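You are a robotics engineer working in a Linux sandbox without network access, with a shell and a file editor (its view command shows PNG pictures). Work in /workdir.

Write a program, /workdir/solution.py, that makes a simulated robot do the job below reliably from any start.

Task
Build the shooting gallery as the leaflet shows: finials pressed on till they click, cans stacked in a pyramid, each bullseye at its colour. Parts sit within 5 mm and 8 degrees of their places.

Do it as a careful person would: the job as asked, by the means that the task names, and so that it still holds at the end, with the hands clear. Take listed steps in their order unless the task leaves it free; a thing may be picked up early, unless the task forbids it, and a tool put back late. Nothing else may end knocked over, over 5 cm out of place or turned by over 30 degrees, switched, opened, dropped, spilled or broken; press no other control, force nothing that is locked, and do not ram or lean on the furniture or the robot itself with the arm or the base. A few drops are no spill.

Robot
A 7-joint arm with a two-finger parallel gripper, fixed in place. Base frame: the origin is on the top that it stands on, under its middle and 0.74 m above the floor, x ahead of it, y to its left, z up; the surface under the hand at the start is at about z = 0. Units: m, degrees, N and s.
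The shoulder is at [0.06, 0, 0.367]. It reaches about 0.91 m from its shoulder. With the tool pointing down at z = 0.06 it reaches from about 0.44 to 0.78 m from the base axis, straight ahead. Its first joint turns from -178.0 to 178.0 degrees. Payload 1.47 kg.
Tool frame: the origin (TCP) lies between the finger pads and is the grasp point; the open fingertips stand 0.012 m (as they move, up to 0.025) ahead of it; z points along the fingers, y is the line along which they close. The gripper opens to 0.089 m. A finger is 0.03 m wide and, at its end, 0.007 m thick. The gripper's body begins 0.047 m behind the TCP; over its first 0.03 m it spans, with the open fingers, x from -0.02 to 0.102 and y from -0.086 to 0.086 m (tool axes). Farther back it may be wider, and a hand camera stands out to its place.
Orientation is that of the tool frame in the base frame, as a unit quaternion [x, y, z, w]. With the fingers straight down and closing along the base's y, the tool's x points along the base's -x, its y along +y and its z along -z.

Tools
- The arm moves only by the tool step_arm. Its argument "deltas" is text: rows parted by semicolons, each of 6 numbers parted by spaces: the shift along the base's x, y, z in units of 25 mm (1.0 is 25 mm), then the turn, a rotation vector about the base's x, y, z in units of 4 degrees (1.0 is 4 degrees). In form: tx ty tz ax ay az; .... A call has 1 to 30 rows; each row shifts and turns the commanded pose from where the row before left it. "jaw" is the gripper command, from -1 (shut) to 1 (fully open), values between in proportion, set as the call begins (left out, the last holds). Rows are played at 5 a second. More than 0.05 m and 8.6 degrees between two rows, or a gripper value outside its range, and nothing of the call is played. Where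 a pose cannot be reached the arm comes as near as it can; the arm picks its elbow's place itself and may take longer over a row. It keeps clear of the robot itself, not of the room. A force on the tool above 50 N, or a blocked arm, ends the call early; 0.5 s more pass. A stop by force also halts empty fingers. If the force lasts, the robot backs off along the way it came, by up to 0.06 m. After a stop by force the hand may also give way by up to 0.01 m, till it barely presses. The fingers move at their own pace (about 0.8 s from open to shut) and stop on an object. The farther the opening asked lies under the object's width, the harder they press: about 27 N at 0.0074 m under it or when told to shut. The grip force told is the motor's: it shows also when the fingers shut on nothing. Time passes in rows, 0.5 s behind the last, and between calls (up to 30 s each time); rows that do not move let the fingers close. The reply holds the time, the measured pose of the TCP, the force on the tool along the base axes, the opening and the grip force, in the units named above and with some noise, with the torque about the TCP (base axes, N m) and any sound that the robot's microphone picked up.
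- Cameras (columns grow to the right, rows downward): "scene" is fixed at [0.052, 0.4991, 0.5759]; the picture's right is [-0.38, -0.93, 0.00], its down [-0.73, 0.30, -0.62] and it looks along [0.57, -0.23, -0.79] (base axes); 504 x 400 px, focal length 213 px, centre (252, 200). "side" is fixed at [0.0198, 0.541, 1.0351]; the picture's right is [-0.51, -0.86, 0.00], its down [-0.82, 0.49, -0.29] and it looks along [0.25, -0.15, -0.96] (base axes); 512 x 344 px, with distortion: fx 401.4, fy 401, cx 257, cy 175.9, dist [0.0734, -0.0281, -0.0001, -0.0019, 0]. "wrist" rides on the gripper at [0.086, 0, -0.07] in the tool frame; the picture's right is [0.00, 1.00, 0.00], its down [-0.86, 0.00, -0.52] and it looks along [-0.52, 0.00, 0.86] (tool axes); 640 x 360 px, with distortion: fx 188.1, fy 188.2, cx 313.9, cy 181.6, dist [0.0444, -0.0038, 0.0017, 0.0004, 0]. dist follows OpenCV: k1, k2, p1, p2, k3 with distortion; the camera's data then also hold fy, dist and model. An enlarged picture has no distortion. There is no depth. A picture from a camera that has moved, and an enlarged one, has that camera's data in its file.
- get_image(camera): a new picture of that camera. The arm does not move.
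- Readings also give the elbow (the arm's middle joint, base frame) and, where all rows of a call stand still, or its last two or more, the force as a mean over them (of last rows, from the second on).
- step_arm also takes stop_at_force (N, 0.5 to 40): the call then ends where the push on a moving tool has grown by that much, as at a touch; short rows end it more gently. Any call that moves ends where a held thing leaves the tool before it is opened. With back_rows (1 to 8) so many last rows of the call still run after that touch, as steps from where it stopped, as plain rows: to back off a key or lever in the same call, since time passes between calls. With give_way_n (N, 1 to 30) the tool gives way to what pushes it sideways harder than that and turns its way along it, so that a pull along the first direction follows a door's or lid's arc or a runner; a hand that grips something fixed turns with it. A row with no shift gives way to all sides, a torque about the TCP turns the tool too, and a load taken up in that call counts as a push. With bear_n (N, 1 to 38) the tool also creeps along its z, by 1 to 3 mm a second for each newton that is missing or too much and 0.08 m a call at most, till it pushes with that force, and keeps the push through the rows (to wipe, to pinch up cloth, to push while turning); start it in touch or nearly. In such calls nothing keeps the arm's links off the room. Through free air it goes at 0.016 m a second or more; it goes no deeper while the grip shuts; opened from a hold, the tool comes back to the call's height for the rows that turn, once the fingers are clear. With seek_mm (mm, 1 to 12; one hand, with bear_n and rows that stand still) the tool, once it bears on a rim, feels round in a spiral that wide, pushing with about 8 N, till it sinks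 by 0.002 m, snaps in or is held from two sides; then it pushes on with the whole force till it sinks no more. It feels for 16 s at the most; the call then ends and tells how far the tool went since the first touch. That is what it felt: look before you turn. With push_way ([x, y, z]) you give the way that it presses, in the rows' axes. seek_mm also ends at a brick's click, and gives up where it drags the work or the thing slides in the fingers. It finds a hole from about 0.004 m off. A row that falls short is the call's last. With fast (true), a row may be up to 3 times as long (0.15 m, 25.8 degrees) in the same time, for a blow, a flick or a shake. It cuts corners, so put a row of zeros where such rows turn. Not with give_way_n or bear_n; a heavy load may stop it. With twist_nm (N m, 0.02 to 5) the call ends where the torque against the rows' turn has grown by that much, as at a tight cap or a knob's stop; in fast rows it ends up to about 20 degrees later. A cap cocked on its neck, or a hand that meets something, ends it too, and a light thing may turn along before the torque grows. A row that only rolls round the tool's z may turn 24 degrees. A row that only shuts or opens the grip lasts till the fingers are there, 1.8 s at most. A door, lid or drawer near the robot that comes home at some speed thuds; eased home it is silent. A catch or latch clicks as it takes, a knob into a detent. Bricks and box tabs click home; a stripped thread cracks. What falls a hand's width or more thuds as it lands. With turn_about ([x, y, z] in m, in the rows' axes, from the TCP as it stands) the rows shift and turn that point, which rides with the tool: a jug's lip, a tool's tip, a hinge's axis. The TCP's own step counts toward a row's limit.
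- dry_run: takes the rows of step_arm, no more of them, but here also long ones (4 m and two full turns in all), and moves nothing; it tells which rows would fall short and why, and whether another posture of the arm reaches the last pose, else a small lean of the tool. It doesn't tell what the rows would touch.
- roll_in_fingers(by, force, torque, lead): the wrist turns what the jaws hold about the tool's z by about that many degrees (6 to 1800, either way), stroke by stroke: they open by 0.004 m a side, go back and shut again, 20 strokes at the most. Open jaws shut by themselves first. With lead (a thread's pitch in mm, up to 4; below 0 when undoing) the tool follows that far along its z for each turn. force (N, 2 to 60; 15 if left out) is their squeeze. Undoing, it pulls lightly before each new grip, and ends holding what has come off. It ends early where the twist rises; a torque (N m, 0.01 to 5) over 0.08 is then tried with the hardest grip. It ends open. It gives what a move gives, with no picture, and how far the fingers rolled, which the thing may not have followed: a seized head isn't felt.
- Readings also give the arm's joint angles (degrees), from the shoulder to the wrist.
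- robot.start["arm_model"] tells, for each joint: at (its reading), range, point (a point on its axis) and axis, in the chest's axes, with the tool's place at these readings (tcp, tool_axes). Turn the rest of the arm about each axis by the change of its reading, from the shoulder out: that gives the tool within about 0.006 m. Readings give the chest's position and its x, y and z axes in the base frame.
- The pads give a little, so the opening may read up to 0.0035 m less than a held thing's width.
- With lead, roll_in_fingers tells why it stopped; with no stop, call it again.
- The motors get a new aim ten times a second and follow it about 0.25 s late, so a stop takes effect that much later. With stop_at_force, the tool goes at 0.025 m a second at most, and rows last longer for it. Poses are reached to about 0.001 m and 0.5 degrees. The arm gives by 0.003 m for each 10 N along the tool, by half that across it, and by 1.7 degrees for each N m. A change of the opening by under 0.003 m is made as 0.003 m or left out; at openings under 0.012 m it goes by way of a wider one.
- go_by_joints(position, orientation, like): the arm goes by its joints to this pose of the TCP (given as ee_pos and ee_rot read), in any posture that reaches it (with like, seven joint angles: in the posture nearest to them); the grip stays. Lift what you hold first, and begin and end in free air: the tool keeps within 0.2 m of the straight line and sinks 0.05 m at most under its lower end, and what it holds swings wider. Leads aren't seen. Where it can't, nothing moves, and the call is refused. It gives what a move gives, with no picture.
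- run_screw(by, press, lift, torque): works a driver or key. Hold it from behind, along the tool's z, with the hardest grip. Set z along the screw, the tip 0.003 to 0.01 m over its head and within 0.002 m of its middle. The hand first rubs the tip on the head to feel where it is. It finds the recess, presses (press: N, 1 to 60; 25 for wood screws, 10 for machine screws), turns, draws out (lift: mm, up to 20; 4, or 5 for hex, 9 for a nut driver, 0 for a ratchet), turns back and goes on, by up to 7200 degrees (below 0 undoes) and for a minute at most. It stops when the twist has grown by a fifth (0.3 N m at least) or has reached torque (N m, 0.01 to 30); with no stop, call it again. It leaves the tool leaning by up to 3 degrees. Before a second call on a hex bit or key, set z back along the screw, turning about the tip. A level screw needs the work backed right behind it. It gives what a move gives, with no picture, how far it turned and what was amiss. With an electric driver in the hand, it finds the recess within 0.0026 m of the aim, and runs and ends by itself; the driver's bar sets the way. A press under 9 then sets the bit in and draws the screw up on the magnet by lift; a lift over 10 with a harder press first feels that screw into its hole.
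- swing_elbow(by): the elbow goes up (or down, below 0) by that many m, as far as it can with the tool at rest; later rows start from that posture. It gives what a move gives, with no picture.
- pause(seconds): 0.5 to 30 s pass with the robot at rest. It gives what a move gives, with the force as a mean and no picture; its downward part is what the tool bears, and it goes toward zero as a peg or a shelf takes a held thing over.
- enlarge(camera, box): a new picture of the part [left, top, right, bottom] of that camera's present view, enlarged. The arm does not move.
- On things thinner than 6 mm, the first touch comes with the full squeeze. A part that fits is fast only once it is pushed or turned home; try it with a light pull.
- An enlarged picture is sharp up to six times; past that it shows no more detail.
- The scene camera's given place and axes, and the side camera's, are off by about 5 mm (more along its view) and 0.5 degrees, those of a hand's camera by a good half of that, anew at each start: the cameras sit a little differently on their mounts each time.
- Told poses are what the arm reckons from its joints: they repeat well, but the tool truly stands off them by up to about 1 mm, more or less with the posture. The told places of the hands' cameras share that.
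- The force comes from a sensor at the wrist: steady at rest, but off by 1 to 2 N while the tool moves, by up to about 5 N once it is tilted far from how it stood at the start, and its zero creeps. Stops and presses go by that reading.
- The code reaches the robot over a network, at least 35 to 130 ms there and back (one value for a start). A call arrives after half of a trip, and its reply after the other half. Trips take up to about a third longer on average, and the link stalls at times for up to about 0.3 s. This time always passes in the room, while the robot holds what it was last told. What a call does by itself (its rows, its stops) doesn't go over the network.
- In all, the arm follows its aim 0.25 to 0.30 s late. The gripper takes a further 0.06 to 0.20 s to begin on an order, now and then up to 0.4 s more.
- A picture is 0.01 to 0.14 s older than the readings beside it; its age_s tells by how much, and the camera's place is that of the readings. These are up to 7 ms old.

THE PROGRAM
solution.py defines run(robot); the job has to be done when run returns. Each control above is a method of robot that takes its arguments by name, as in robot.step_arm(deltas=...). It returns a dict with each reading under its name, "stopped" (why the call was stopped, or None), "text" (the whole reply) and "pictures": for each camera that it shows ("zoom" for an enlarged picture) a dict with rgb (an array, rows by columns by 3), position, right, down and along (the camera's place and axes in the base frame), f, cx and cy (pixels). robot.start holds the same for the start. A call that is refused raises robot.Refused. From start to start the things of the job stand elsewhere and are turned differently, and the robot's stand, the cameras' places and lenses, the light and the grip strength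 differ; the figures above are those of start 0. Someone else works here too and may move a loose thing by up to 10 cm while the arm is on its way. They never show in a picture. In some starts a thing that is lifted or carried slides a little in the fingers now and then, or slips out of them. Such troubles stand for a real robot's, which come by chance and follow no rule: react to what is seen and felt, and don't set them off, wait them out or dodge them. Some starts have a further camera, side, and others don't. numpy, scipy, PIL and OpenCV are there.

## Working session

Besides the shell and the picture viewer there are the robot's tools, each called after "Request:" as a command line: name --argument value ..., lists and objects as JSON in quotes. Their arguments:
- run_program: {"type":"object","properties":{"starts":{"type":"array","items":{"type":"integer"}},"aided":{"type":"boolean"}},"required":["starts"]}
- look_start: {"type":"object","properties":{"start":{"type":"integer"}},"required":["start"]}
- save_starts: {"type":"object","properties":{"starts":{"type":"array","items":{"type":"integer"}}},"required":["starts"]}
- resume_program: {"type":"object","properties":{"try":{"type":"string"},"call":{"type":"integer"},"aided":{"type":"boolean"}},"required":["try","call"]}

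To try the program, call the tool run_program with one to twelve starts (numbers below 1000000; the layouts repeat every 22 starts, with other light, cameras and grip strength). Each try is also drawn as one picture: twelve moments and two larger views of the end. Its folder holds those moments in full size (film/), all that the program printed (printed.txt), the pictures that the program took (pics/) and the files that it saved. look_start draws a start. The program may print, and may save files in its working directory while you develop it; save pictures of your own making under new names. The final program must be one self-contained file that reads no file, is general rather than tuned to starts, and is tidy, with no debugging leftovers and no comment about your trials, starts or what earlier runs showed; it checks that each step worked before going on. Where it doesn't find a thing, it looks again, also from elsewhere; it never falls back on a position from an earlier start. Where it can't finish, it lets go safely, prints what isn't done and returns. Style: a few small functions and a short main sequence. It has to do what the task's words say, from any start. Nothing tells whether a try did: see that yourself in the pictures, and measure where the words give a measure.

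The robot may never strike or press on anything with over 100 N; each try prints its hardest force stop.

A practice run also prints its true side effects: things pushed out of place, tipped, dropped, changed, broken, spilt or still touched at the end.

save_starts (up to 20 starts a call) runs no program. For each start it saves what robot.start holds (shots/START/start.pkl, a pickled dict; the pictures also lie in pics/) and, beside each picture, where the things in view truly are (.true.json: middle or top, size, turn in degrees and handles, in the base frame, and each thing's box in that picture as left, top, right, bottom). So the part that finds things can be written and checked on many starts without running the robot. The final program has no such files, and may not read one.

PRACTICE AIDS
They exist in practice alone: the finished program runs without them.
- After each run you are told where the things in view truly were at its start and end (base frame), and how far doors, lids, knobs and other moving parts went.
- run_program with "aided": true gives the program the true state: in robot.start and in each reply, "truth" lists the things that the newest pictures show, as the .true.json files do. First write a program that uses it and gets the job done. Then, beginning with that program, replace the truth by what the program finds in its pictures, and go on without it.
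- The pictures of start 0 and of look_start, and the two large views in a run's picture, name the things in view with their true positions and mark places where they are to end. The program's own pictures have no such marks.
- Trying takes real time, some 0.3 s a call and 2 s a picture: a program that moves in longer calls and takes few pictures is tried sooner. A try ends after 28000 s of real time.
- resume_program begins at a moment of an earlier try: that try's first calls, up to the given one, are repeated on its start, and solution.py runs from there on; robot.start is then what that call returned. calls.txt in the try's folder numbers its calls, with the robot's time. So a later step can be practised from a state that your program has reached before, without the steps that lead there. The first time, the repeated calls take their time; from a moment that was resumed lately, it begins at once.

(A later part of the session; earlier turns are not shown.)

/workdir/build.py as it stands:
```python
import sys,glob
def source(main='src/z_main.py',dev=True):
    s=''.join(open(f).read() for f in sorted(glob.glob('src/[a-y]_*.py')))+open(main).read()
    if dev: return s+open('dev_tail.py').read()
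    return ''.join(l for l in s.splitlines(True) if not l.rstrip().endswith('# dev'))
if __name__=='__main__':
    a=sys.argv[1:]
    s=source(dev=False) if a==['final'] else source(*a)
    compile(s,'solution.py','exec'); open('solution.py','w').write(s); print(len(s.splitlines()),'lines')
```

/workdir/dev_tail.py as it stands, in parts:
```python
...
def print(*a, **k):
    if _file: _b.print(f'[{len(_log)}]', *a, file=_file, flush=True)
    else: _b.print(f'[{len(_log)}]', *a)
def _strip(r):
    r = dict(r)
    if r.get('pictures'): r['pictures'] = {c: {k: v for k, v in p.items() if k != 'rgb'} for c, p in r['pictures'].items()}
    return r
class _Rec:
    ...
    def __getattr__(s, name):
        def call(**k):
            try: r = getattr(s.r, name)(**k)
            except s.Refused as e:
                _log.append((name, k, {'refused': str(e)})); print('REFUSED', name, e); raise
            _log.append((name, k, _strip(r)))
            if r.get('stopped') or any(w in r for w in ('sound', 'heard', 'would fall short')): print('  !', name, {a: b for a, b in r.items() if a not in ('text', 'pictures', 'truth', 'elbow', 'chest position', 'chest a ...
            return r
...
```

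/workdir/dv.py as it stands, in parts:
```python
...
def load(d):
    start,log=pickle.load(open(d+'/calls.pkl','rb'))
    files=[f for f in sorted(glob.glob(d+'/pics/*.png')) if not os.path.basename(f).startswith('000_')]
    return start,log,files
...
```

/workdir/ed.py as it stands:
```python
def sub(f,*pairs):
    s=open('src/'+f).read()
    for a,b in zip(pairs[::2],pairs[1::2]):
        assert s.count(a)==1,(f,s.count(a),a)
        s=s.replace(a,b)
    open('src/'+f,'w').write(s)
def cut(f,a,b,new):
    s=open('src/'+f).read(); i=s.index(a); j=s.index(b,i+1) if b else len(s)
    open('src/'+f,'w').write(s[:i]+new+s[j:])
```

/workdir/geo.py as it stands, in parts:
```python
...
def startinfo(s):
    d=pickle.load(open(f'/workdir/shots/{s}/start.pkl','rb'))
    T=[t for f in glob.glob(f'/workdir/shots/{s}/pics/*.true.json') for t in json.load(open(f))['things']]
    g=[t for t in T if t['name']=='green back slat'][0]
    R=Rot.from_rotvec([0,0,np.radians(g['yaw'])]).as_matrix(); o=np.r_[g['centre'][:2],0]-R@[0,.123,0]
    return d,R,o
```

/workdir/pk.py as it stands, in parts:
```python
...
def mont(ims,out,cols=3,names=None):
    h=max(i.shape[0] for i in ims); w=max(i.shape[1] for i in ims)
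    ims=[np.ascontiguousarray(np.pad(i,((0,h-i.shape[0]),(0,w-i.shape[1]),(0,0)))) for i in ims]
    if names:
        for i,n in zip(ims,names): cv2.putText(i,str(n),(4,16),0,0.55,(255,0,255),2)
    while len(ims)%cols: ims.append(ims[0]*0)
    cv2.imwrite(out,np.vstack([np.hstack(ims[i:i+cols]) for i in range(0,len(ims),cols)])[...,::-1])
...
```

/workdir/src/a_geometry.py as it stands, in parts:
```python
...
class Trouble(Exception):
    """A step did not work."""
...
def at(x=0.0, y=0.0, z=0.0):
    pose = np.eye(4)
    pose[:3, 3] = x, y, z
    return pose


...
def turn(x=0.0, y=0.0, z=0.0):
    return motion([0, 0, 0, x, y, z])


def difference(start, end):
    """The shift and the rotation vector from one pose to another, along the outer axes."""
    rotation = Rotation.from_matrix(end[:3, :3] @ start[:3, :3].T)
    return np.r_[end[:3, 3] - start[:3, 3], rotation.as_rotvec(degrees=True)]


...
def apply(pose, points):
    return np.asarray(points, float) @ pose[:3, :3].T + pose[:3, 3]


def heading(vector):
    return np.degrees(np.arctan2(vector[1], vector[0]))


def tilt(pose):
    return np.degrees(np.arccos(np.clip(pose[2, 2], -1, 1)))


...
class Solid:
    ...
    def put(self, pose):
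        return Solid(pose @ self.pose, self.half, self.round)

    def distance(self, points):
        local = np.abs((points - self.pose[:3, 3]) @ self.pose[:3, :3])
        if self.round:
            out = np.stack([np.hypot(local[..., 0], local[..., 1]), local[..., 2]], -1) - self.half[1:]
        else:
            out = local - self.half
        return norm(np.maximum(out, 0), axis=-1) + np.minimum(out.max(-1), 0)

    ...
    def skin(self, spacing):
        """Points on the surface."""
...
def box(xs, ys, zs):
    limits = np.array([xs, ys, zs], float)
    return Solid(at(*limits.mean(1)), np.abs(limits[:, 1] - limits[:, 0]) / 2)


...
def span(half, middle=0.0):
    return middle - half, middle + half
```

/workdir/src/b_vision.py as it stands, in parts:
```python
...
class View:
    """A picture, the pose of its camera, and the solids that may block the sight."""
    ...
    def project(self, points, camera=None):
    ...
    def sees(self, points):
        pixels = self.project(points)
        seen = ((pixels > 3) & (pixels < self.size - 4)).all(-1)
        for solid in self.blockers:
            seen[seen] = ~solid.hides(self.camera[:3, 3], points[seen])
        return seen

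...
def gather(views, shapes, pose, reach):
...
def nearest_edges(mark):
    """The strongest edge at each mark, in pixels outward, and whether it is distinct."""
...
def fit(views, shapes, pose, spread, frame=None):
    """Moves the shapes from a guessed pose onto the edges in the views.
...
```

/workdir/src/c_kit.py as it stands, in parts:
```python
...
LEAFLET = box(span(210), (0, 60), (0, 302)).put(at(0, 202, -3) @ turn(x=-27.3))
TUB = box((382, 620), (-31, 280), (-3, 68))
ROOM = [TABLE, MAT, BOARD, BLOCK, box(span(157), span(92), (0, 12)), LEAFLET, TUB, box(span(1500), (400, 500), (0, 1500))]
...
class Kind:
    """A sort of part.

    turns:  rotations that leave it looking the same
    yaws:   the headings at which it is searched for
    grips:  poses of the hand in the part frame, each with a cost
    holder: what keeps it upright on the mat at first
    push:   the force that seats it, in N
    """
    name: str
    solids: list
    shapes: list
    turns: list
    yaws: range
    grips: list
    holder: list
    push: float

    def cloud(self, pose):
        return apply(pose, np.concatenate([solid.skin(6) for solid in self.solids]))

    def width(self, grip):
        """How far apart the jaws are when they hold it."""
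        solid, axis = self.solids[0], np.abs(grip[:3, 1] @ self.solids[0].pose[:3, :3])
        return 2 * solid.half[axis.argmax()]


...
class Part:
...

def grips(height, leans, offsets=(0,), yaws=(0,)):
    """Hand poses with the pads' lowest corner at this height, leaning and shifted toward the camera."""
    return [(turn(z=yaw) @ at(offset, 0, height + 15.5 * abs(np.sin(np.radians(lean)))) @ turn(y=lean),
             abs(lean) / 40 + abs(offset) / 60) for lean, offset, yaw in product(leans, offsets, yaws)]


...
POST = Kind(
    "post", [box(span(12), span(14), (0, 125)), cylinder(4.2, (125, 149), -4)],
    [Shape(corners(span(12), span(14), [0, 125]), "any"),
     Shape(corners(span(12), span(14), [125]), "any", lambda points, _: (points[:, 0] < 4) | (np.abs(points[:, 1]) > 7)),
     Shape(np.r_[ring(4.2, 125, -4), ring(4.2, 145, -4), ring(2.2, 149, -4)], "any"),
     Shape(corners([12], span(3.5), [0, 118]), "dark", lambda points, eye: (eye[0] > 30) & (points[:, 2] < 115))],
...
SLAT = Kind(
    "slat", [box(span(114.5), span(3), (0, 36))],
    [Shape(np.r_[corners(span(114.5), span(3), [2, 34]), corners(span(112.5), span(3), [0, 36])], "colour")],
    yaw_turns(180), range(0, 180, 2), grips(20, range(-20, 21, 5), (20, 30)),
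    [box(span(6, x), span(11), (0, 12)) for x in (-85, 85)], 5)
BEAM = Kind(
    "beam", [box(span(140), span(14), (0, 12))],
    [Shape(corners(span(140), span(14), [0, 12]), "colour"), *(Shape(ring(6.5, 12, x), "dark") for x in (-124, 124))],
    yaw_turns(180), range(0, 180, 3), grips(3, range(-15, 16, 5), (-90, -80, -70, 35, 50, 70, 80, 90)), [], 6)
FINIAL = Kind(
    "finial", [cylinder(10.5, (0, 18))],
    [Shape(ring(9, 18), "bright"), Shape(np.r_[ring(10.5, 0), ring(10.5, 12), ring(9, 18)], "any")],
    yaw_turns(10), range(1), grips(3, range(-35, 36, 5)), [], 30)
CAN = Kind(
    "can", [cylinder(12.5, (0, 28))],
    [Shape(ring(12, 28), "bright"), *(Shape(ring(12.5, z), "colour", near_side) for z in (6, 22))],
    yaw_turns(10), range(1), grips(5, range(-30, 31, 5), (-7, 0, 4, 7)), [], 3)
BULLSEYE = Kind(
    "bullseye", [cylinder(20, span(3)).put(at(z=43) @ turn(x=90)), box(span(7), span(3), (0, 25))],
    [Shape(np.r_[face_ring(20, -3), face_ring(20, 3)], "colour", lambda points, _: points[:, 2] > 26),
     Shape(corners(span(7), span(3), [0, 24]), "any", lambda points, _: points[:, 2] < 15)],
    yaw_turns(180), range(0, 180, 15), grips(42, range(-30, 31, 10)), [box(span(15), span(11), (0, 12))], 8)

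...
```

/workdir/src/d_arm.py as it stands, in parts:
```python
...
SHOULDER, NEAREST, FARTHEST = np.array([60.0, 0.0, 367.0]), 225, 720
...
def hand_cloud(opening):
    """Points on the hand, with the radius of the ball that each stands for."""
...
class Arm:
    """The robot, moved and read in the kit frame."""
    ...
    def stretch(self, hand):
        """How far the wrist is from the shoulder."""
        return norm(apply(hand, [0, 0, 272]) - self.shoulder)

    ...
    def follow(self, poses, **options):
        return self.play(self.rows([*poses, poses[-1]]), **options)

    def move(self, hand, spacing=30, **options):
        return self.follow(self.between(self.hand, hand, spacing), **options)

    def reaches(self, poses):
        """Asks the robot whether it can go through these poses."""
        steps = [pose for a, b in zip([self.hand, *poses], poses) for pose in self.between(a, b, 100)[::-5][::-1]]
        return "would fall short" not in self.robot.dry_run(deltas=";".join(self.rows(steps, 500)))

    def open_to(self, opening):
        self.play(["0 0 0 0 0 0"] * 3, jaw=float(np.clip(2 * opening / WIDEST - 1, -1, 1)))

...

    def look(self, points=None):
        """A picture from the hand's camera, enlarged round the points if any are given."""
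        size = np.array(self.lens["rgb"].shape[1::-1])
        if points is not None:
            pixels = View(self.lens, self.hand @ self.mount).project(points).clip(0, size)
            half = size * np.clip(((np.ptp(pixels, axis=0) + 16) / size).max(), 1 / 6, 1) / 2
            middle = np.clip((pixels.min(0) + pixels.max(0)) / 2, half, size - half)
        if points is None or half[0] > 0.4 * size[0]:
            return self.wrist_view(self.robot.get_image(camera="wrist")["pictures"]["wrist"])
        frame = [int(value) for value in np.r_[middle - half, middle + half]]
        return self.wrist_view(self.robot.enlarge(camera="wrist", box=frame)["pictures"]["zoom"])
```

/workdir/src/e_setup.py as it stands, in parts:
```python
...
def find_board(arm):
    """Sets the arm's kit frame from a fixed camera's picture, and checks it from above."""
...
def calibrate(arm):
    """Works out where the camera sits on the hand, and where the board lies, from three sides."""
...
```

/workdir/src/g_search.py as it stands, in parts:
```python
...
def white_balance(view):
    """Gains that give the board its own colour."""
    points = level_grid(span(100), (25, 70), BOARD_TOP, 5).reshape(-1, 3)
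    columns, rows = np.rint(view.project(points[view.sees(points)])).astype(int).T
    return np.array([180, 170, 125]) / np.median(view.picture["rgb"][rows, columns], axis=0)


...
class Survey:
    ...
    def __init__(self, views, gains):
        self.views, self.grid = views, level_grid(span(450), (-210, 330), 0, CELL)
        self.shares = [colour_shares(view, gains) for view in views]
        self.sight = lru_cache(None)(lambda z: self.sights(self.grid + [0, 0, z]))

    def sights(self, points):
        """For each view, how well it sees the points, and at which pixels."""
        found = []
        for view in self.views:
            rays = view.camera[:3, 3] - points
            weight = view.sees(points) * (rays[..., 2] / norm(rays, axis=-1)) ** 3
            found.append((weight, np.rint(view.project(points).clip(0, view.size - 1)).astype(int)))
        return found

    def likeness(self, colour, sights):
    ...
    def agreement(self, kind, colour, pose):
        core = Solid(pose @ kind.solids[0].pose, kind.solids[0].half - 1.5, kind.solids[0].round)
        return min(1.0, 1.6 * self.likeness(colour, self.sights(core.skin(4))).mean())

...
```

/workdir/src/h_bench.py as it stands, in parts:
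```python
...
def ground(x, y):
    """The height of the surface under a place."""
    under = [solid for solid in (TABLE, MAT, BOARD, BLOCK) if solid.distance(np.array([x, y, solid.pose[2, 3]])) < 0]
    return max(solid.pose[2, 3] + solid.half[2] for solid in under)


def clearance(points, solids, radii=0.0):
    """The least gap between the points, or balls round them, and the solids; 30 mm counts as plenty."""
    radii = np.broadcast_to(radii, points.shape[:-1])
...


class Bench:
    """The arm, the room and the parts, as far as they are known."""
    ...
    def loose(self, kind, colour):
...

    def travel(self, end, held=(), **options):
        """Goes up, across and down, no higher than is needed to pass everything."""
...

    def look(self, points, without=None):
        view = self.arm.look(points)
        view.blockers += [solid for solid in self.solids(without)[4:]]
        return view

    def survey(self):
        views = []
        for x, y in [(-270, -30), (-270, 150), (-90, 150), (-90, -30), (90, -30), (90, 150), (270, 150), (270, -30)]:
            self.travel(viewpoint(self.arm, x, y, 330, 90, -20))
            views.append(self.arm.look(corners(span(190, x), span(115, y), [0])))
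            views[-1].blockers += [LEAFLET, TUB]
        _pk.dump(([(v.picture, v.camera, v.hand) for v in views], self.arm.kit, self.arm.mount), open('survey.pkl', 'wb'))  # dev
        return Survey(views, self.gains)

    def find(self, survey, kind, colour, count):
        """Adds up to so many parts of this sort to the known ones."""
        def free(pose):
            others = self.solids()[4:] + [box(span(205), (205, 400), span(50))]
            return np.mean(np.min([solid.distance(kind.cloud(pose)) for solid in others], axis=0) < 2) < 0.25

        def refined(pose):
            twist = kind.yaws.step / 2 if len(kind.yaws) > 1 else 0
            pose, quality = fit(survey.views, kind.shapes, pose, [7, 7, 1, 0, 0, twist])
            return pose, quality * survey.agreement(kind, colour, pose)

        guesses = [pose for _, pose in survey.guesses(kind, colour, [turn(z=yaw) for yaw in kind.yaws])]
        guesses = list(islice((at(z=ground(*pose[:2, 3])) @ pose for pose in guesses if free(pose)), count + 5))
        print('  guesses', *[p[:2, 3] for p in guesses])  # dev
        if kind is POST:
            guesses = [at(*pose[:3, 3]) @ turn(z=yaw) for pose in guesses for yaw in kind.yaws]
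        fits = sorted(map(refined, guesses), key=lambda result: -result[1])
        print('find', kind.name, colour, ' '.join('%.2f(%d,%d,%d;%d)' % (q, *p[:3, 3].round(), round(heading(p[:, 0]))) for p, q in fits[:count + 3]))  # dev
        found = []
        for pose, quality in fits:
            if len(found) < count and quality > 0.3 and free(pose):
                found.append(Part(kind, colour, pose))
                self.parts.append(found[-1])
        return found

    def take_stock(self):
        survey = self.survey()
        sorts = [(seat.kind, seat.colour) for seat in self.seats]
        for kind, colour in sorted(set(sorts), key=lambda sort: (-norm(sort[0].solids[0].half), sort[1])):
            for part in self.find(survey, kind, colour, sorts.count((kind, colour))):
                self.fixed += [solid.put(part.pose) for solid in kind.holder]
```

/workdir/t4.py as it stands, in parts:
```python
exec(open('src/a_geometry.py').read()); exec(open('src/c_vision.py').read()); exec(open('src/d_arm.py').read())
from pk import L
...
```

```bash
cd /workdir; python3 - <<'E'
from ed import *
cut('h_bench.py','    def find(','    def take_stock','''    def find(self, survey, kind, colour, count):
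        """Adds up to so many parts of this sort to the known ones."""
        def free(pose):
            others = self.solids()[4:] + [box(span(205), (205, 400), span(50))]
            return np.mean(np.min([solid.distance(kind.cloud(pose)) for solid in others], axis=0) < 2) < 0.25

        def refined(score, pose):
            twist = kind.yaws.step / 2 if len(kind.yaws) > 1 else 0
            pose, quality = fit(survey.views, kind.shapes, pose, [7, 7, 1, 0, 0, twist])
            return pose, quality * survey.agreement(kind, colour, pose) * min(1, 0.3 + 1.5 * score)

        survey.block([solid for part in self.parts for solid in part.solids if solid.skin(99)[:, 2].max() > 70])
        guesses = survey.guesses(kind, colour, [turn(z=yaw) for yaw in kind.yaws])
        guesses = [(score, at(z=ground(*pose[:2, 3])) @ pose) for score, pose in guesses]
        guesses = list(islice((guess for guess in guesses if free(guess[1])), count + 4))
        if kind is POST:
            guesses = [(score, at(*pose[:3, 3]) @ turn(z=yaw)) for score, pose in guesses for yaw in kind.yaws]
        fits = sorted((refined(*guess) for guess in guesses), key=lambda result: -result[1])
        print('find', kind.name, colour, ' '.join('%.2f(%d,%d,%d;%d)' % (q, *p[:3, 3].round(), round(heading(p[:, 0]))) for p, q in fits[:count + 2]))  # dev
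        found = []
        for pose, quality in fits:
            if len(found) < count and quality > 0.3 and free(pose):
                found.append(Part(kind, colour, pose))
                self.parts.append(found[-1])
        return found

''')
sub('h_bench.py','''            views[-1].blockers += [LEAFLET, TUB]
''','')
sub('g_search.py','''        self.sight = lru_cache(None)(lambda z: self.sights(self.grid + [0, 0, z]))
''','''        self.sight = lru_cache(None)(lambda z: self.sights(self.grid + [0, 0, z]))
        self.fingers, self.blocked = [view.blockers for view in views], -1

    def block(self, solids):
        """Takes into account that these solids hide what is behind them."""
        if len(solids) != self.blocked:
            for view, fingers in zip(self.views, self.fingers):
                view.blockers = [*fingers, LEAFLET, TUB, *solids]
            self.blocked = len(solids)
            self.sight.cache_clear()
''')
sub('c_kit.py','''    def cloud(self, pose):
        return apply(pose, np.concatenate([solid.skin(6) for solid in self.solids]))
''','''    def __post_init__(self):
        self.skin = np.concatenate([solid.skin(6) for solid in self.solids])

    def cloud(self, pose):
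        return apply(pose, self.skin)
''')
E
cat > src/i_plan.py <<'E'
# ---------------------------------------------------------------- choosing a grip

HOVER, SLACK = 35, 12


def release_opening(width):
    return max(width + 4, 13)


def pose_cost(bench, hand, opening, solids, limit):
    """What speaks against coming down to this pose of the hand; infinite if it is out of reach or blocked."""
    arm = bench.arm
    stretches = [arm.stretch(at(z=rise) @ hand) for rise in (0, 60)]
    spare, swing = min(min(stretches) - NEAREST, FARTHEST - max(stretches)), abs(arm.swing(hand))
    cost = np.exp(-max(spare, 0) / 12) * 2 + (swing / 135) ** 6 + swing / 900
    if spare < 0 or swing > 158 or cost > limit:
        return np.inf
    points, radii = hand_cloud(round(opening))
    gap = 30
    for rise in (0, 12, 25, 45, 70):
        gap = min(gap, clearance(apply(at(z=rise) @ hand, points), solids, radii))
        if gap < 1 or cost + 6 * np.exp(-gap / 2) > limit:
            return np.inf
    return cost + 6 * np.exp(-gap / 2) if clearance(apply(hand, points), ROOM[:4], radii) > 1.5 else np.inf


def best_turn(bench, kind, pose, grip, opening, solids, limit=np.inf):
    """The cost and the hand pose for the best of the turns that leave a part at this pose looking the same."""
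    best = np.inf, None
    for hand in sorted((pose @ turned @ grip for turned in kind.turns), key=lambda hand: abs(bench.arm.swing(hand))):
        cost = pose_cost(bench, hand, opening, solids, min(limit, best[0]))
        best = (cost, hand) if cost < best[0] else best
    return best


@dataclass(eq=False)
class Plan:
    cost: float
    grip: np.ndarray
    pick: np.ndarray
    roll: float


def choose_grip(bench, part, goal, refused=()):
    """The best grip that serves both where the part is and where it goes."""
    kind, solids, best = part.kind, bench.solids(part)[4:], Plan(np.inf, None, None, 0)
    for (grip, cost), roll in sorted(product(kind.grips, kind.rolls), key=lambda c: c[0][1] + abs(c[1]) / 6):
        cost += abs(roll) / 6
        if cost >= best.cost:
            break
        width = kind.width(grip)
        rolled = at(z=abs(np.radians(roll)) * (width + SLACK) / 2) @ grip @ turn(x=roll)
        more, pick = best_turn(bench, kind, part.pose, rolled, width + SLACK, solids, best.cost - cost)
        if pick is None or any(np.abs(difference(pick, other)).max() < 8 for other in refused):
            continue
        cost += more + best_turn(bench, kind, goal, grip, release_opening(width), solids, best.cost - cost - more)[0]
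        best = Plan(cost, grip, pick, roll) if cost < best.cost else best
    return best


E
python3 - <<'E'
from ed import *
sub('c_kit.py','''    push: float

''','''    push: float
    rolls: tuple = (0,)

''','for x in (-85, 85)], 5)','for x in (-85, 85)], 5, (0, -5, 5, -10, 10, -15, 15))','80, 90)), [], 6)','80, 90)), [], 6, (0, -6, 6))','[box(span(15), span(11), (0, 12))], 8)','[box(span(15), span(11), (0, 12))], 8, (0, -5, 5, -10, 10))')
E
cat > t7.py <<'E'
from dv import *
import dv
from geo import startinfo
def fake(s):
    d,R,o=startinfo(s); arm=Arm(type('R',(),{'start':d})); arm.kit=at(o[0]*1000,o[1]*1000,11); arm.kit[:3,:3]=R
    b=Bench(arm,1); T=[t for f in glob.glob(f'shots/{s}/pics/*scene*.true.json') for t in json.load(open(f))['things']]
    for t in T:
        n=t['name'].split(); kind={'post':POST,'slat':SLAT,'beam':BEAM,'bullseye':BULLSEYE,'can':CAN}[n[-1]]
        P=inv(arm.kit)@at(t['centre'][0]*1000,t['centre'][1]*1000,11)@turn(z=t['yaw']); b.parts.append(Part(kind,'wood' if kind is POST else n[0],P)); b.fixed+=[o.put(P) for o in kind.holder]
    b.parts+=[Part(FINIAL,'white',at(-345,240,-3)),Part(FINIAL,'white',at(227,189,-3))]
    return b
if __name__=='__main__':
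  for s in map(int,sys.argv[1:]):
    b=fake(s); print('start',s,b.arm.shoulder)
    for seat in b.seats:
        t=time.time(); L=b.loose(seat.kind,seat.colour)
        if not L: print('none'); continue
        part=min(L,key=lambda p:norm(p.pose[:3,3]-seat.pose[:3,3])); pl=choose_grip(b,part,seat.pose)
        if pl.pick is None: print(seat.kind.name,'NO GRIP',part.pose[:3,3])
        else:
            so=b.solids(part)[4:]; w=seat.kind.width(pl.grip); c,h=best_turn(b,seat.kind,seat.pose,pl.grip,release_opening(w),so)
            g=lambda h,o:round(clearance(apply(h,hand_cloud(round(o))[0]),so,hand_cloud(round(o))[1]),1)
            print(seat.kind.name,seat.colour,'c%.1f'%pl.cost,'grip',pl.grip[:3,3].round(),'lean',round(np.degrees(np.arcsin(-pl.grip[2,0]))),'roll',pl.roll,'| pick yaw',round(heading(pl.pick[:,0])),'st',round(b.arm.stretch(pl.pick)),'sw',round(b.arm.swing(pl.pick)),'gap',g(pl.pick,w+SLACK),'| place yaw',round(heading(h[:,0])),'sw',round(b.arm.swing(h)),'gap',g(h,release_opening(w)),'%.1fs'%(time.time()-t))
        part.pose=seat.pose; seat.part=part
E
python3 t7.py 7 > /tmp/a & python3 t7.py 5; wait; cat /tmp/a
```

```text
start 5 [-263.04 -244.7   356.  ]
post wood c0.0 grip [  0.   0. 100.] lean 0 roll 0 | pick yaw 90 st 384 sw -8 gap 30 | place yaw 90 sw -26 gap 30 0.1s
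post wood c0.1 grip [  0.   0. 100.] lean 0 roll 0 | pick yaw 0 st 607 sw 39 gap 30 | place yaw 0 sw 38 gap 30 0.1s
slat green c0.7 grip [20.  0. 23.] lean -10 roll 0 | pick yaw 0 st 442 sw 57 gap 14.8 | place yaw 0 sw 52 gap 15.2 0.3s
slat teal c0.5 grip [20.  0. 20.] lean 0 roll 0 | pick yaw 90 st 307 sw 14 gap 18.3 | place yaw 0 sw 47 gap 9.7 0.1s
slat blue c0.5 grip [20.  0. 20.] lean 0 roll 0 | pick yaw 0 st 500 sw 55 gap 20.6 | place yaw 0 sw 47 gap 20.4 0.1s
beam red c1.6 grip [-70.   0.   4.] lean -5 roll 0 | pick yaw 90 st 628 sw -73 gap 8.2 | place yaw 0 sw 60 gap 14.5 0.2s
finial white c1.1 grip [0. 0. 6.] lean -10 roll 0 | pick yaw 100 st 452 sw 0 gap 30 | place yaw 50 sw 18 gap 4.0 2.1s
finial white c4.6 grip [0. 0. 4.] lean -5 roll 0 | pick yaw -50 st 661 sw 94 gap 1.4 | place yaw 90 sw -55 gap 3.4 2.4s
can orange c0.3 grip [7. 0. 6.] lean -5 roll 0 | pick yaw 30 st 512 sw -3 gap 20.5 | place yaw 90 sw -46 gap 9.7 1.9s
can orange c2.1 grip [ 7.  0. 13.] lean 30 roll 0 | pick yaw -20 st 661 sw 43 gap 25.9 | place yaw -40 sw 62 gap 3.4 11.5s
can orange c2.0 grip [ 7.  0. 13.] lean 30 roll 0 | pick yaw 20 st 646 sw 0 gap 14.1 | place yaw -40 sw 61 gap 3.4 8.8s
can orange c0.5 grip [0. 0. 5.] lean 0 roll 0 | pick yaw 20 st 562 sw -3 gap 30 | place yaw 90 sw -46 gap 5.2 2.9s
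can orange c2.1 grip [ 7.  0. 13.] lean 30 roll 0 | pick yaw 97 st 662 sw -60 gap 24.5 | place yaw -40 sw 61 gap 3.4 10.2s
can orange c0.4 grip [0. 0. 5.] lean 0 roll 0 | pick yaw 31 st 646 sw -1 gap 24.6 | place yaw 0 sw 43 gap 5.6 2.1s
bullseye yellow c2.8 grip [ 0.  0. 47.] lean 20 roll -10 | pick yaw 0 st 247 sw 71 gap 17.9 | place yaw 0 sw 36 gap 16.6 0.4s
bullseye red c1.5 grip [ 0.  0. 47.] lean -20 roll 0 | pick yaw 0 st 288 sw 97 gap 9.9 | place yaw 0 sw 54 gap 16.7 0.5s
bullseye blue c0.5 grip [ 0.  0. 45.] lean 10 roll 0 | pick yaw 180 st 290 sw -78 gap 30 | place yaw 0 sw 30 gap 8.8 0.2s
bullseye green c0.9 grip [ 0.  0. 50.] lean 30 roll 0 | pick yaw 0 st 276 sw 43 gap 13.3 | place yaw 0 sw 22 gap 29.1 0.2s
start 7 [ 385. -237.  356.]
post wood c0.3 grip [  0.   0. 103.] lean -10 roll 0 | pick yaw 180 st 663 sw -34 gap 30 | place yaw 180 sw -32 gap 30 0.2s
post wood c0.1 grip [  0.   0. 100.] lean 0 roll 0 | pick yaw 90 st 412 sw 25 gap 30 | place yaw 90 sw 42 gap 30 0.1s
slat green c0.7 grip [20.  0. 23.] lean -10 roll 0 | pick yaw 180 st 512 sw -45 gap 14.5 | place yaw 180 sw -39 gap 15.2 0.3s
slat teal c3.2 grip [20.  0. 25.] lean -20 roll 10 | pick yaw 90 st 704 sw 74 gap 11.4 | place yaw 180 sw -43 gap 20.4 0.4s
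slat blue c0.4 grip [20.  0. 20.] lean 0 roll 0 | pick yaw 180 st 573 sw -45 gap 20.9 | place yaw 180 sw -36 gap 20.4 0.1s
beam red c2.9 grip [35.  0.  4.] lean 5 roll -6 | pick yaw 90 st 341 sw 14 gap 3.3 | place yaw 180 sw -33 gap 14.5 0.6s
finial NO GRIP [-345.  240.   -3.]
finial NO GRIP [227. 189.  -3.]
can orange c0.4 grip [7. 0. 6.] lean -5 roll 0 | pick yaw 110 st 287 sw 20 gap 11.4 | place yaw 90 sw 58 gap 9.7 2.4s
can orange c2.1 grip [ 7.  0. 13.] lean 30 roll 0 | pick yaw 100 st 497 sw 15 gap 9.7 | place yaw -140 sw -56 gap 3.4 12.1s
can orange c2.0 grip [ 7.  0. 13.] lean 30 roll 0 | pick yaw 170 st 386 sw -20 gap 16.2 | place yaw -140 sw -55 gap 3.4 11.3s
can orange c0.5 grip [0. 0. 5.] lean 0 roll 0 | pick yaw 112 st 347 sw 0 gap 30 | place yaw 90 sw 58 gap 5.2 2.8s
can orange c2.0 grip [ 7.  0. 13.] lean 30 roll 0 | pick yaw 115 st 434 sw -1 gap 28.9 | place yaw -140 sw -56 gap 3.4 11.0s
can orange c0.7 grip [7. 0. 9.] lean 15 roll 0 | pick yaw 130 st 286 sw -3 gap 30 | place yaw 90 sw 51 gap 7.9 2.0s
bullseye yellow c0.1 grip [ 0.  0. 42.] lean 0 roll 0 | pick yaw 180 st 684 sw -15 gap 30 | place yaw 180 sw -21 gap 30 0.1s
bullseye red c0.6 grip [ 0.  0. 45.] lean 10 roll 0 | pick yaw 180 st 693 sw -23 gap 27.6 | place yaw 180 sw -22 gap 8.8 0.1s
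bullseye blue c0.6 grip [ 0.  0. 47.] lean -20 roll 0 | pick yaw 180 st 632 sw -26 gap 30 | place yaw 180 sw -35 gap 16.7 0.1s
bullseye green c0.1 grip [ 0.  0. 42.] lean 0 roll 0 | pick yaw 180 st 614 sw -16 gap 30 | place yaw 180 sw -32 gap 24.8 0.1s
```

```bash
cd /workdir; python3 - <<'E'
from ed import *
sub('c_kit.py','grips(3, range(-35, 36, 5)), [], 30)','grips(3, range(-35, 36, 5), (-6, 0, 6)) + grips(6, range(-20, 21, 10), (-6, 0, 6), cost=0.5), [], 30)',
'def grips(height, leans, offsets=(0,), yaws=(0,)):','def grips(height, leans, offsets=(0,), yaws=(0,), cost=0.0):','abs(lean) / 40 + abs(offset) / 60)','cost + abs(lean) / 40 + abs(offset) / 60)',
'grips(5, range(-30, 31, 5), (-7, 0, 4, 7))','grips(3.5, range(-30, 31, 5), (-6, 0, 3, 6))')
sub('d_arm.py','''    def reaches(self''','''    def settle(self, hand, point):
        """Corrects the pose in small steps until this point of the hand frame is where it should be."""
        for _ in range(3):
            if norm(apply(self.hand, point) - apply(hand, point)) > 0.45:
                self.follow([hand])

    def reaches(self''')
cut('h_bench.py','    def look(','    def survey','''    def look(self, points, without=None):
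        """One close picture of the points, or two if they stretch far."""
        arm = self.arm
        whole = View(arm.lens, arm.hand @ arm.mount)
        points = points[whole.sees(points)]
        if len(points) < 2:
            return []
        rows = whole.project(points)[:, 1]
        groups = [rows <= rows.mean(), rows > rows.mean()] if np.ptp(rows) > 170 else [rows > 0]
        views = [arm.look(points[group]) for group in groups]
        for view in views:
            view.blockers += self.solids(without)[5:]
        return views

''')
E
cat > src/j_steps.py <<'E'
# ---------------------------------------------------------------- the steps

def must(stop):
    if stop:
        raise Trouble(f"the arm was stopped: {stop}")


def sight(bench, part, spread):
    """Looks closely at a part and corrects its pose. Tells whether it was there."""
    views = bench.look(part.kind.cloud(part.pose), part)
    pose, quality = fit(views, part.kind.shapes, part.pose, spread, at(*part.pose[:3, 3]))
    print('sight', part.kind.name, difference(part.pose, pose), round(quality, 2)); _shot(views, part.kind.shapes, pose)  # dev
    if quality > 0.45:
        part.pose = pose
    return quality > 0.45


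def hover_height(part, hand):
    return max(HOVER, part.kind.cloud(part.pose)[:, 2].max() + 12 - hand[2, 3])


def approach(bench, part, seat):
    """Brings the open hand over the part. Returns a plan that fits what is seen from there."""
    arm, refused = bench.arm, []
    for _ in range(8):
        plan = choose_grip(bench, part, seat.pose, refused)
        if plan.pick is None:
            break
        print('plan', part.kind.name, part.colour, round(plan.cost, 1), 'grip', difference(np.eye(4), plan.grip), 'roll', plan.roll, 'pick', plan.pick[:3, 3], round(heading(plan.pick[:, 0])), round(arm.stretch(plan.pick)))  # dev
        above = at(z=hover_height(part, plan.pick)) @ plan.pick
        if not arm.reaches([above, plan.pick]):
            refused.append(plan.pick)
            continue
        arm.open_to(part.kind.width(plan.grip) + SLACK)
        must(bench.travel(above))
        before = part.pose
        if not sight(bench, part, [4, 4, 0.5, 0, 0, 0 if part.kind in (CAN, FINIAL) else 2]):
            raise Trouble("it is no longer where it was")
        plan.pick = part.pose @ inv(before) @ plan.pick
        if np.abs(difference(before, part.pose)).max() < 3:
            return plan
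    raise Trouble("there is no way to grip it")


def pick(bench, part, plan):
    """Grips the part and lifts it off. Returns its pose in the hand."""
    arm, width = bench.arm, part.kind.width(plan.grip)
    arm.move(at(z=arm.hand[2, 3] - plan.pick[2, 3] - 5) @ plan.pick)
    must(arm.move(plan.pick, 5, stop_at_force=8))
    arm.settle(plan.pick, [0, 0, 0])
    x, _, z = (inv(arm.hand) @ plan.pick)[:3, 3]
    arm.open_to(0)
    print('closed', arm.opening, (inv(arm.hand) @ plan.pick)[:3, 3], arm.reading['wrist_force'], arm.reading['torque'], arm.reading['finger_force'])  # dev
    if not -4.5 < arm.opening - width < 2.5:
        raise Trouble("the jaws did not close on it")
    must(arm.move(at(z=18) @ plan.pick, 5))
    print('lifted', arm.opening, arm.reading['wrist_force'], arm.reading['torque'])  # dev
    return at(x, 0, z) @ inv(plan.grip)


def aim(bench, part, held, seat):
    """Measures the part in the hand, and its seat. Returns both poses."""
    arm, kind = bench.arm, part.kind
    views = bench.look(np.concatenate([kind.cloud(arm.hand @ held), *(shape.points for shape in seat.shapes)]), part)
    hand = views[0].hand
    pose, quality = fit(views, kind.shapes, hand @ held, [2.5, 0.3, 2.5, 0.3, 3, 0.3], hand @ at(z=8))
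    print('in hand', difference(held, inv(hand) @ pose), round(quality, 2)); _shot(views, kind.shapes, pose)  # dev
    if quality < 0.4:
        raise Trouble("it cannot be made out in the hand")
    for view in views:
        view.blockers += [solid.put(pose) for solid in kind.solids]
    shift, quality = fit(views, seat.shapes, np.eye(4), [1.2, 1.2, 0.3, 0, 0, 0])
    print('site', shift[:3, 3], round(quality, 2)); seat.shapes and _shot(views, seat.shapes, shift, True)  # dev
    return inv(hand) @ pose, (shift if quality > 0.5 else np.eye(4)) @ seat.pose


def place(bench, part, held, seat):
    """Carries the part over its seat and lowers it until it is home."""
    arm, kind, depth = bench.arm, part.kind, seat.entry - seat.pose[2, 3]
    opening = release_opening(kind.width(inv(held)))
    _, hand = best_turn(bench, kind, seat.pose, inv(held), opening, bench.solids(part)[4:])
    if hand is None:
        raise Trouble("the hand has no room at the seat")
    turned = inv(seat.pose) @ hand @ held
    must(bench.travel(at(z=depth + 30) @ hand, (part, held)))
    for _ in range(3):
        held, goal = aim(bench, part, held, seat)
        hand = goal @ turned @ inv(held)
        must(arm.move(at(z=depth + 4) @ hand, 10))
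        arm.settle(at(z=depth + 4) @ hand, held[:3, 3])
        print('lined up', difference(at(z=depth + 4) @ hand @ held, arm.hand @ held))  # dev
        arm.move(at(z=-2 - kind.push * 0.35) @ hand, 3 if depth < 30 else 5, stop_at_force=kind.push)
        print('lowered', difference(hand @ held, arm.hand @ held), arm.reading['wrist_force'], arm.reading['torque'], arm.opening)  # dev
        if (arm.hand @ held)[2, 3] < goal[2, 3] + 2.5:
            break
        must(arm.move(at(z=depth + 30) @ hand, 10))
    else:
        raise Trouble("it does not go in")
    arm.open_to(opening)
    part.pose = goal @ turned
    print('released', difference(hand, arm.hand), arm.reading['wrist_force'])  # dev
    must(arm.move(at(z=hover_height(part, hand)) @ hand, 10))


def build(bench, seat):
    part = min(bench.loose(seat.kind, seat.colour), key=lambda part: norm(part.pose[:3, 3] - seat.pose[:3, 3]))
    plan = approach(bench, part, seat)
    held = pick(bench, part, plan)
    place(bench, part, held, seat)
    sight(bench, part, [2, 2, 2, 1, 1, 0 if part.kind in (CAN, FINIAL) else 1])
    print('RESULT', part.kind.name, part.pose[:3, 3] - seat.pose[:3, 3], round(tilt(part.pose), 1))  # dev
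    seat.part = part


E
cat > src/z_main.py <<'E'
def run(robot):
    arm = Arm(robot)
    gains = white_balance(find_board(arm))
    calibrate(arm)
    bench = Bench(arm, gains)
    bench.take_stock()
    for seat in bench.seats:
        build(bench, seat)
E
python3 - <<'E'
s=open('dev_tail.py').read()
s=s.replace("def _strip(r):",'''_shots = {}
def _shot(views, shapes, pose, again=False):
    for i, v in enumerate(views):
        name = 'o%03d.jpg' % (len(_log) - len(views) + 1 + i)
        im = _shots[name] if again else v.picture['rgb'].copy()
        for m in gather([v], shapes, pose, 0.8):
            s, ok = nearest_edges(m)
            for u, a, o in zip(m.pixels, s, ok): cv2.circle(im, tuple(np.rint(u).astype(int).tolist()), 1, (0, 255, 0) if o and abs(a) < 2.5 * np.hypot(.12 * m.scale, .5) else (255, 0, 255), -1)
        _shots[name] = im; cv2.imwrite(name, im[..., ::-1])
def _strip(r):''')
s=s.replace("""if r.get('stopped') or any(w in r for w in ('sound', 'heard', 'would fall short')): print('  !', name, {a: b for a, b in r.items() if a not in ('text', 'pictures', 'truth', 'elbow', 'chest position', 'chest axes', 'ee_rot', "joints allow a turn about the tool's z of") and b is not None})""",
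"""odd = {a: b for a, b in r.items() if a not in ('text', 'pictures', 'truth', 'elbow', 'chest position', 'chest axes', 'ee_rot', 'ee_pos', 't', 'wrist_force', 'mean force', 'torque', 'opening', 'finger_force', 'joint angles', 'every row is in reach', "joints allow a turn about the tool's z of") and b is not None}
            if odd: print('  !', name, odd)""")
open('dev_tail.py','w').write(s)
E
cat > ov.py <<'E'
import sys,glob,cv2; from pk import mont
d=sorted(glob.glob('runs/'+sys.argv[1]))[-1]; lo,hi=int(sys.argv[2]),int(sys.argv[3]); k=float(sys.argv[4]) if len(sys.argv)>4 else 1
fs=[f for f in sorted(glob.glob(d+'/o*.jpg')) if lo<=int(f[-7:-4])<=hi]
mont([cv2.resize(cv2.imread(f)[...,::-1],None,fx=k,fy=k,interpolation=cv2.INTER_AREA) for f in fs],'v/a.png',int(3/k+.01),[f[-7:-4] for f in fs]); print(len(fs))
E
python3 build.py
```

```text
1137 lines
```

Request:
run_program --starts '[2]' --aided true

```text
start 2: the program ran to its end; ended at 751 s after 399 calls; force stops 0; side effects: none; picture: runs/010_start2/film.png
truly, at the start (base frame, m): grooved post middle [0.505, -0.423, 0.086], turned -180.0 degrees; grooved post middle [0.085, -0.423, 0.086], turned 0.0 degrees; green back slat middle [0.295, -0.41, 0.029], turned 180.0 degrees; teal back slat middle [0.63, -0.313, 0.029], turned -90.0 degrees; blue back slat middle [0.295, -0.45, 0.029], turned 180.0 degrees; red roof beam middle [-0.04, -0.313, 0.017], turned -90.0 degrees; yellow bullseye middle [0.57, -0.223, 0.043], turned 180.0 degrees; red bullseye middle [0.498, -0.323, 0.043], turned 180.0 degrees; blue bullseye middle [0.57, -0.323, 0.043], turned 180.0 degrees; green bullseye middle [0.498, -0.223, 0.043], turned 180.0 degrees; orange toy can middle [0.143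, -0.4, 0.025], turned -147.0 degrees; orange toy can middle [0.031, -0.319, 0.025], turned -101.0 degrees; orange toy can middle [0.092, -0.278, 0.025], turned 180.0 degrees; orange toy can middle [0.026, -0.278, 0.025], turned 180.0 degrees; orange toy can middle [0.092, -0.208, 0.025], turned 180.0 degrees; orange toy can middle [0.026, -0.208, 0.025], turned 180.0 degrees
truly, at the end (base frame, m): grooved post middle [0.415, -0.342, 0.089], turned -179.0 degrees; grooved post middle [0.175, -0.342, 0.089], turned 0.0 degrees; green back slat middle [0.296, -0.342, 0.047], turned 180.0 degrees; teal back slat middle [0.296, -0.343, 0.083], turned 0.0 degrees; blue back slat middle [0.296, -0.342, 0.119], turned -180.0 degrees; red roof beam middle [0.295, -0.343, 0.145], turned 0.0 degrees; yellow bullseye middle [0.386, -0.236, 0.046], turned -180.0 degrees; red bullseye middle [0.326, -0.237, 0.046], turned -180.0 degrees; blue bullseye middle [0.265, -0.237, 0.046], turned -180.0 degrees; green bullseye middle [0.206, -0.236, 0.046], turned -180.0 degrees; orange toy can middle [0.266, -0.287, 0.061], turned 3.0 degrees; orange toy can middle [0.281, -0.286, 0.089], turned -112.0 degrees; orange toy can middle [0.295, -0.288, 0.061], turned -29.0 degrees; orange toy can middle [0.31, -0.286, 0.089], turned -50.0 degrees; orange toy can middle [0.323, -0.287, 0.061], turned -50.0 degrees; orange toy can middle [0.295, -0.286, 0.117], turned -160.0 degrees
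calls 399 pictures 83 real s 414
```

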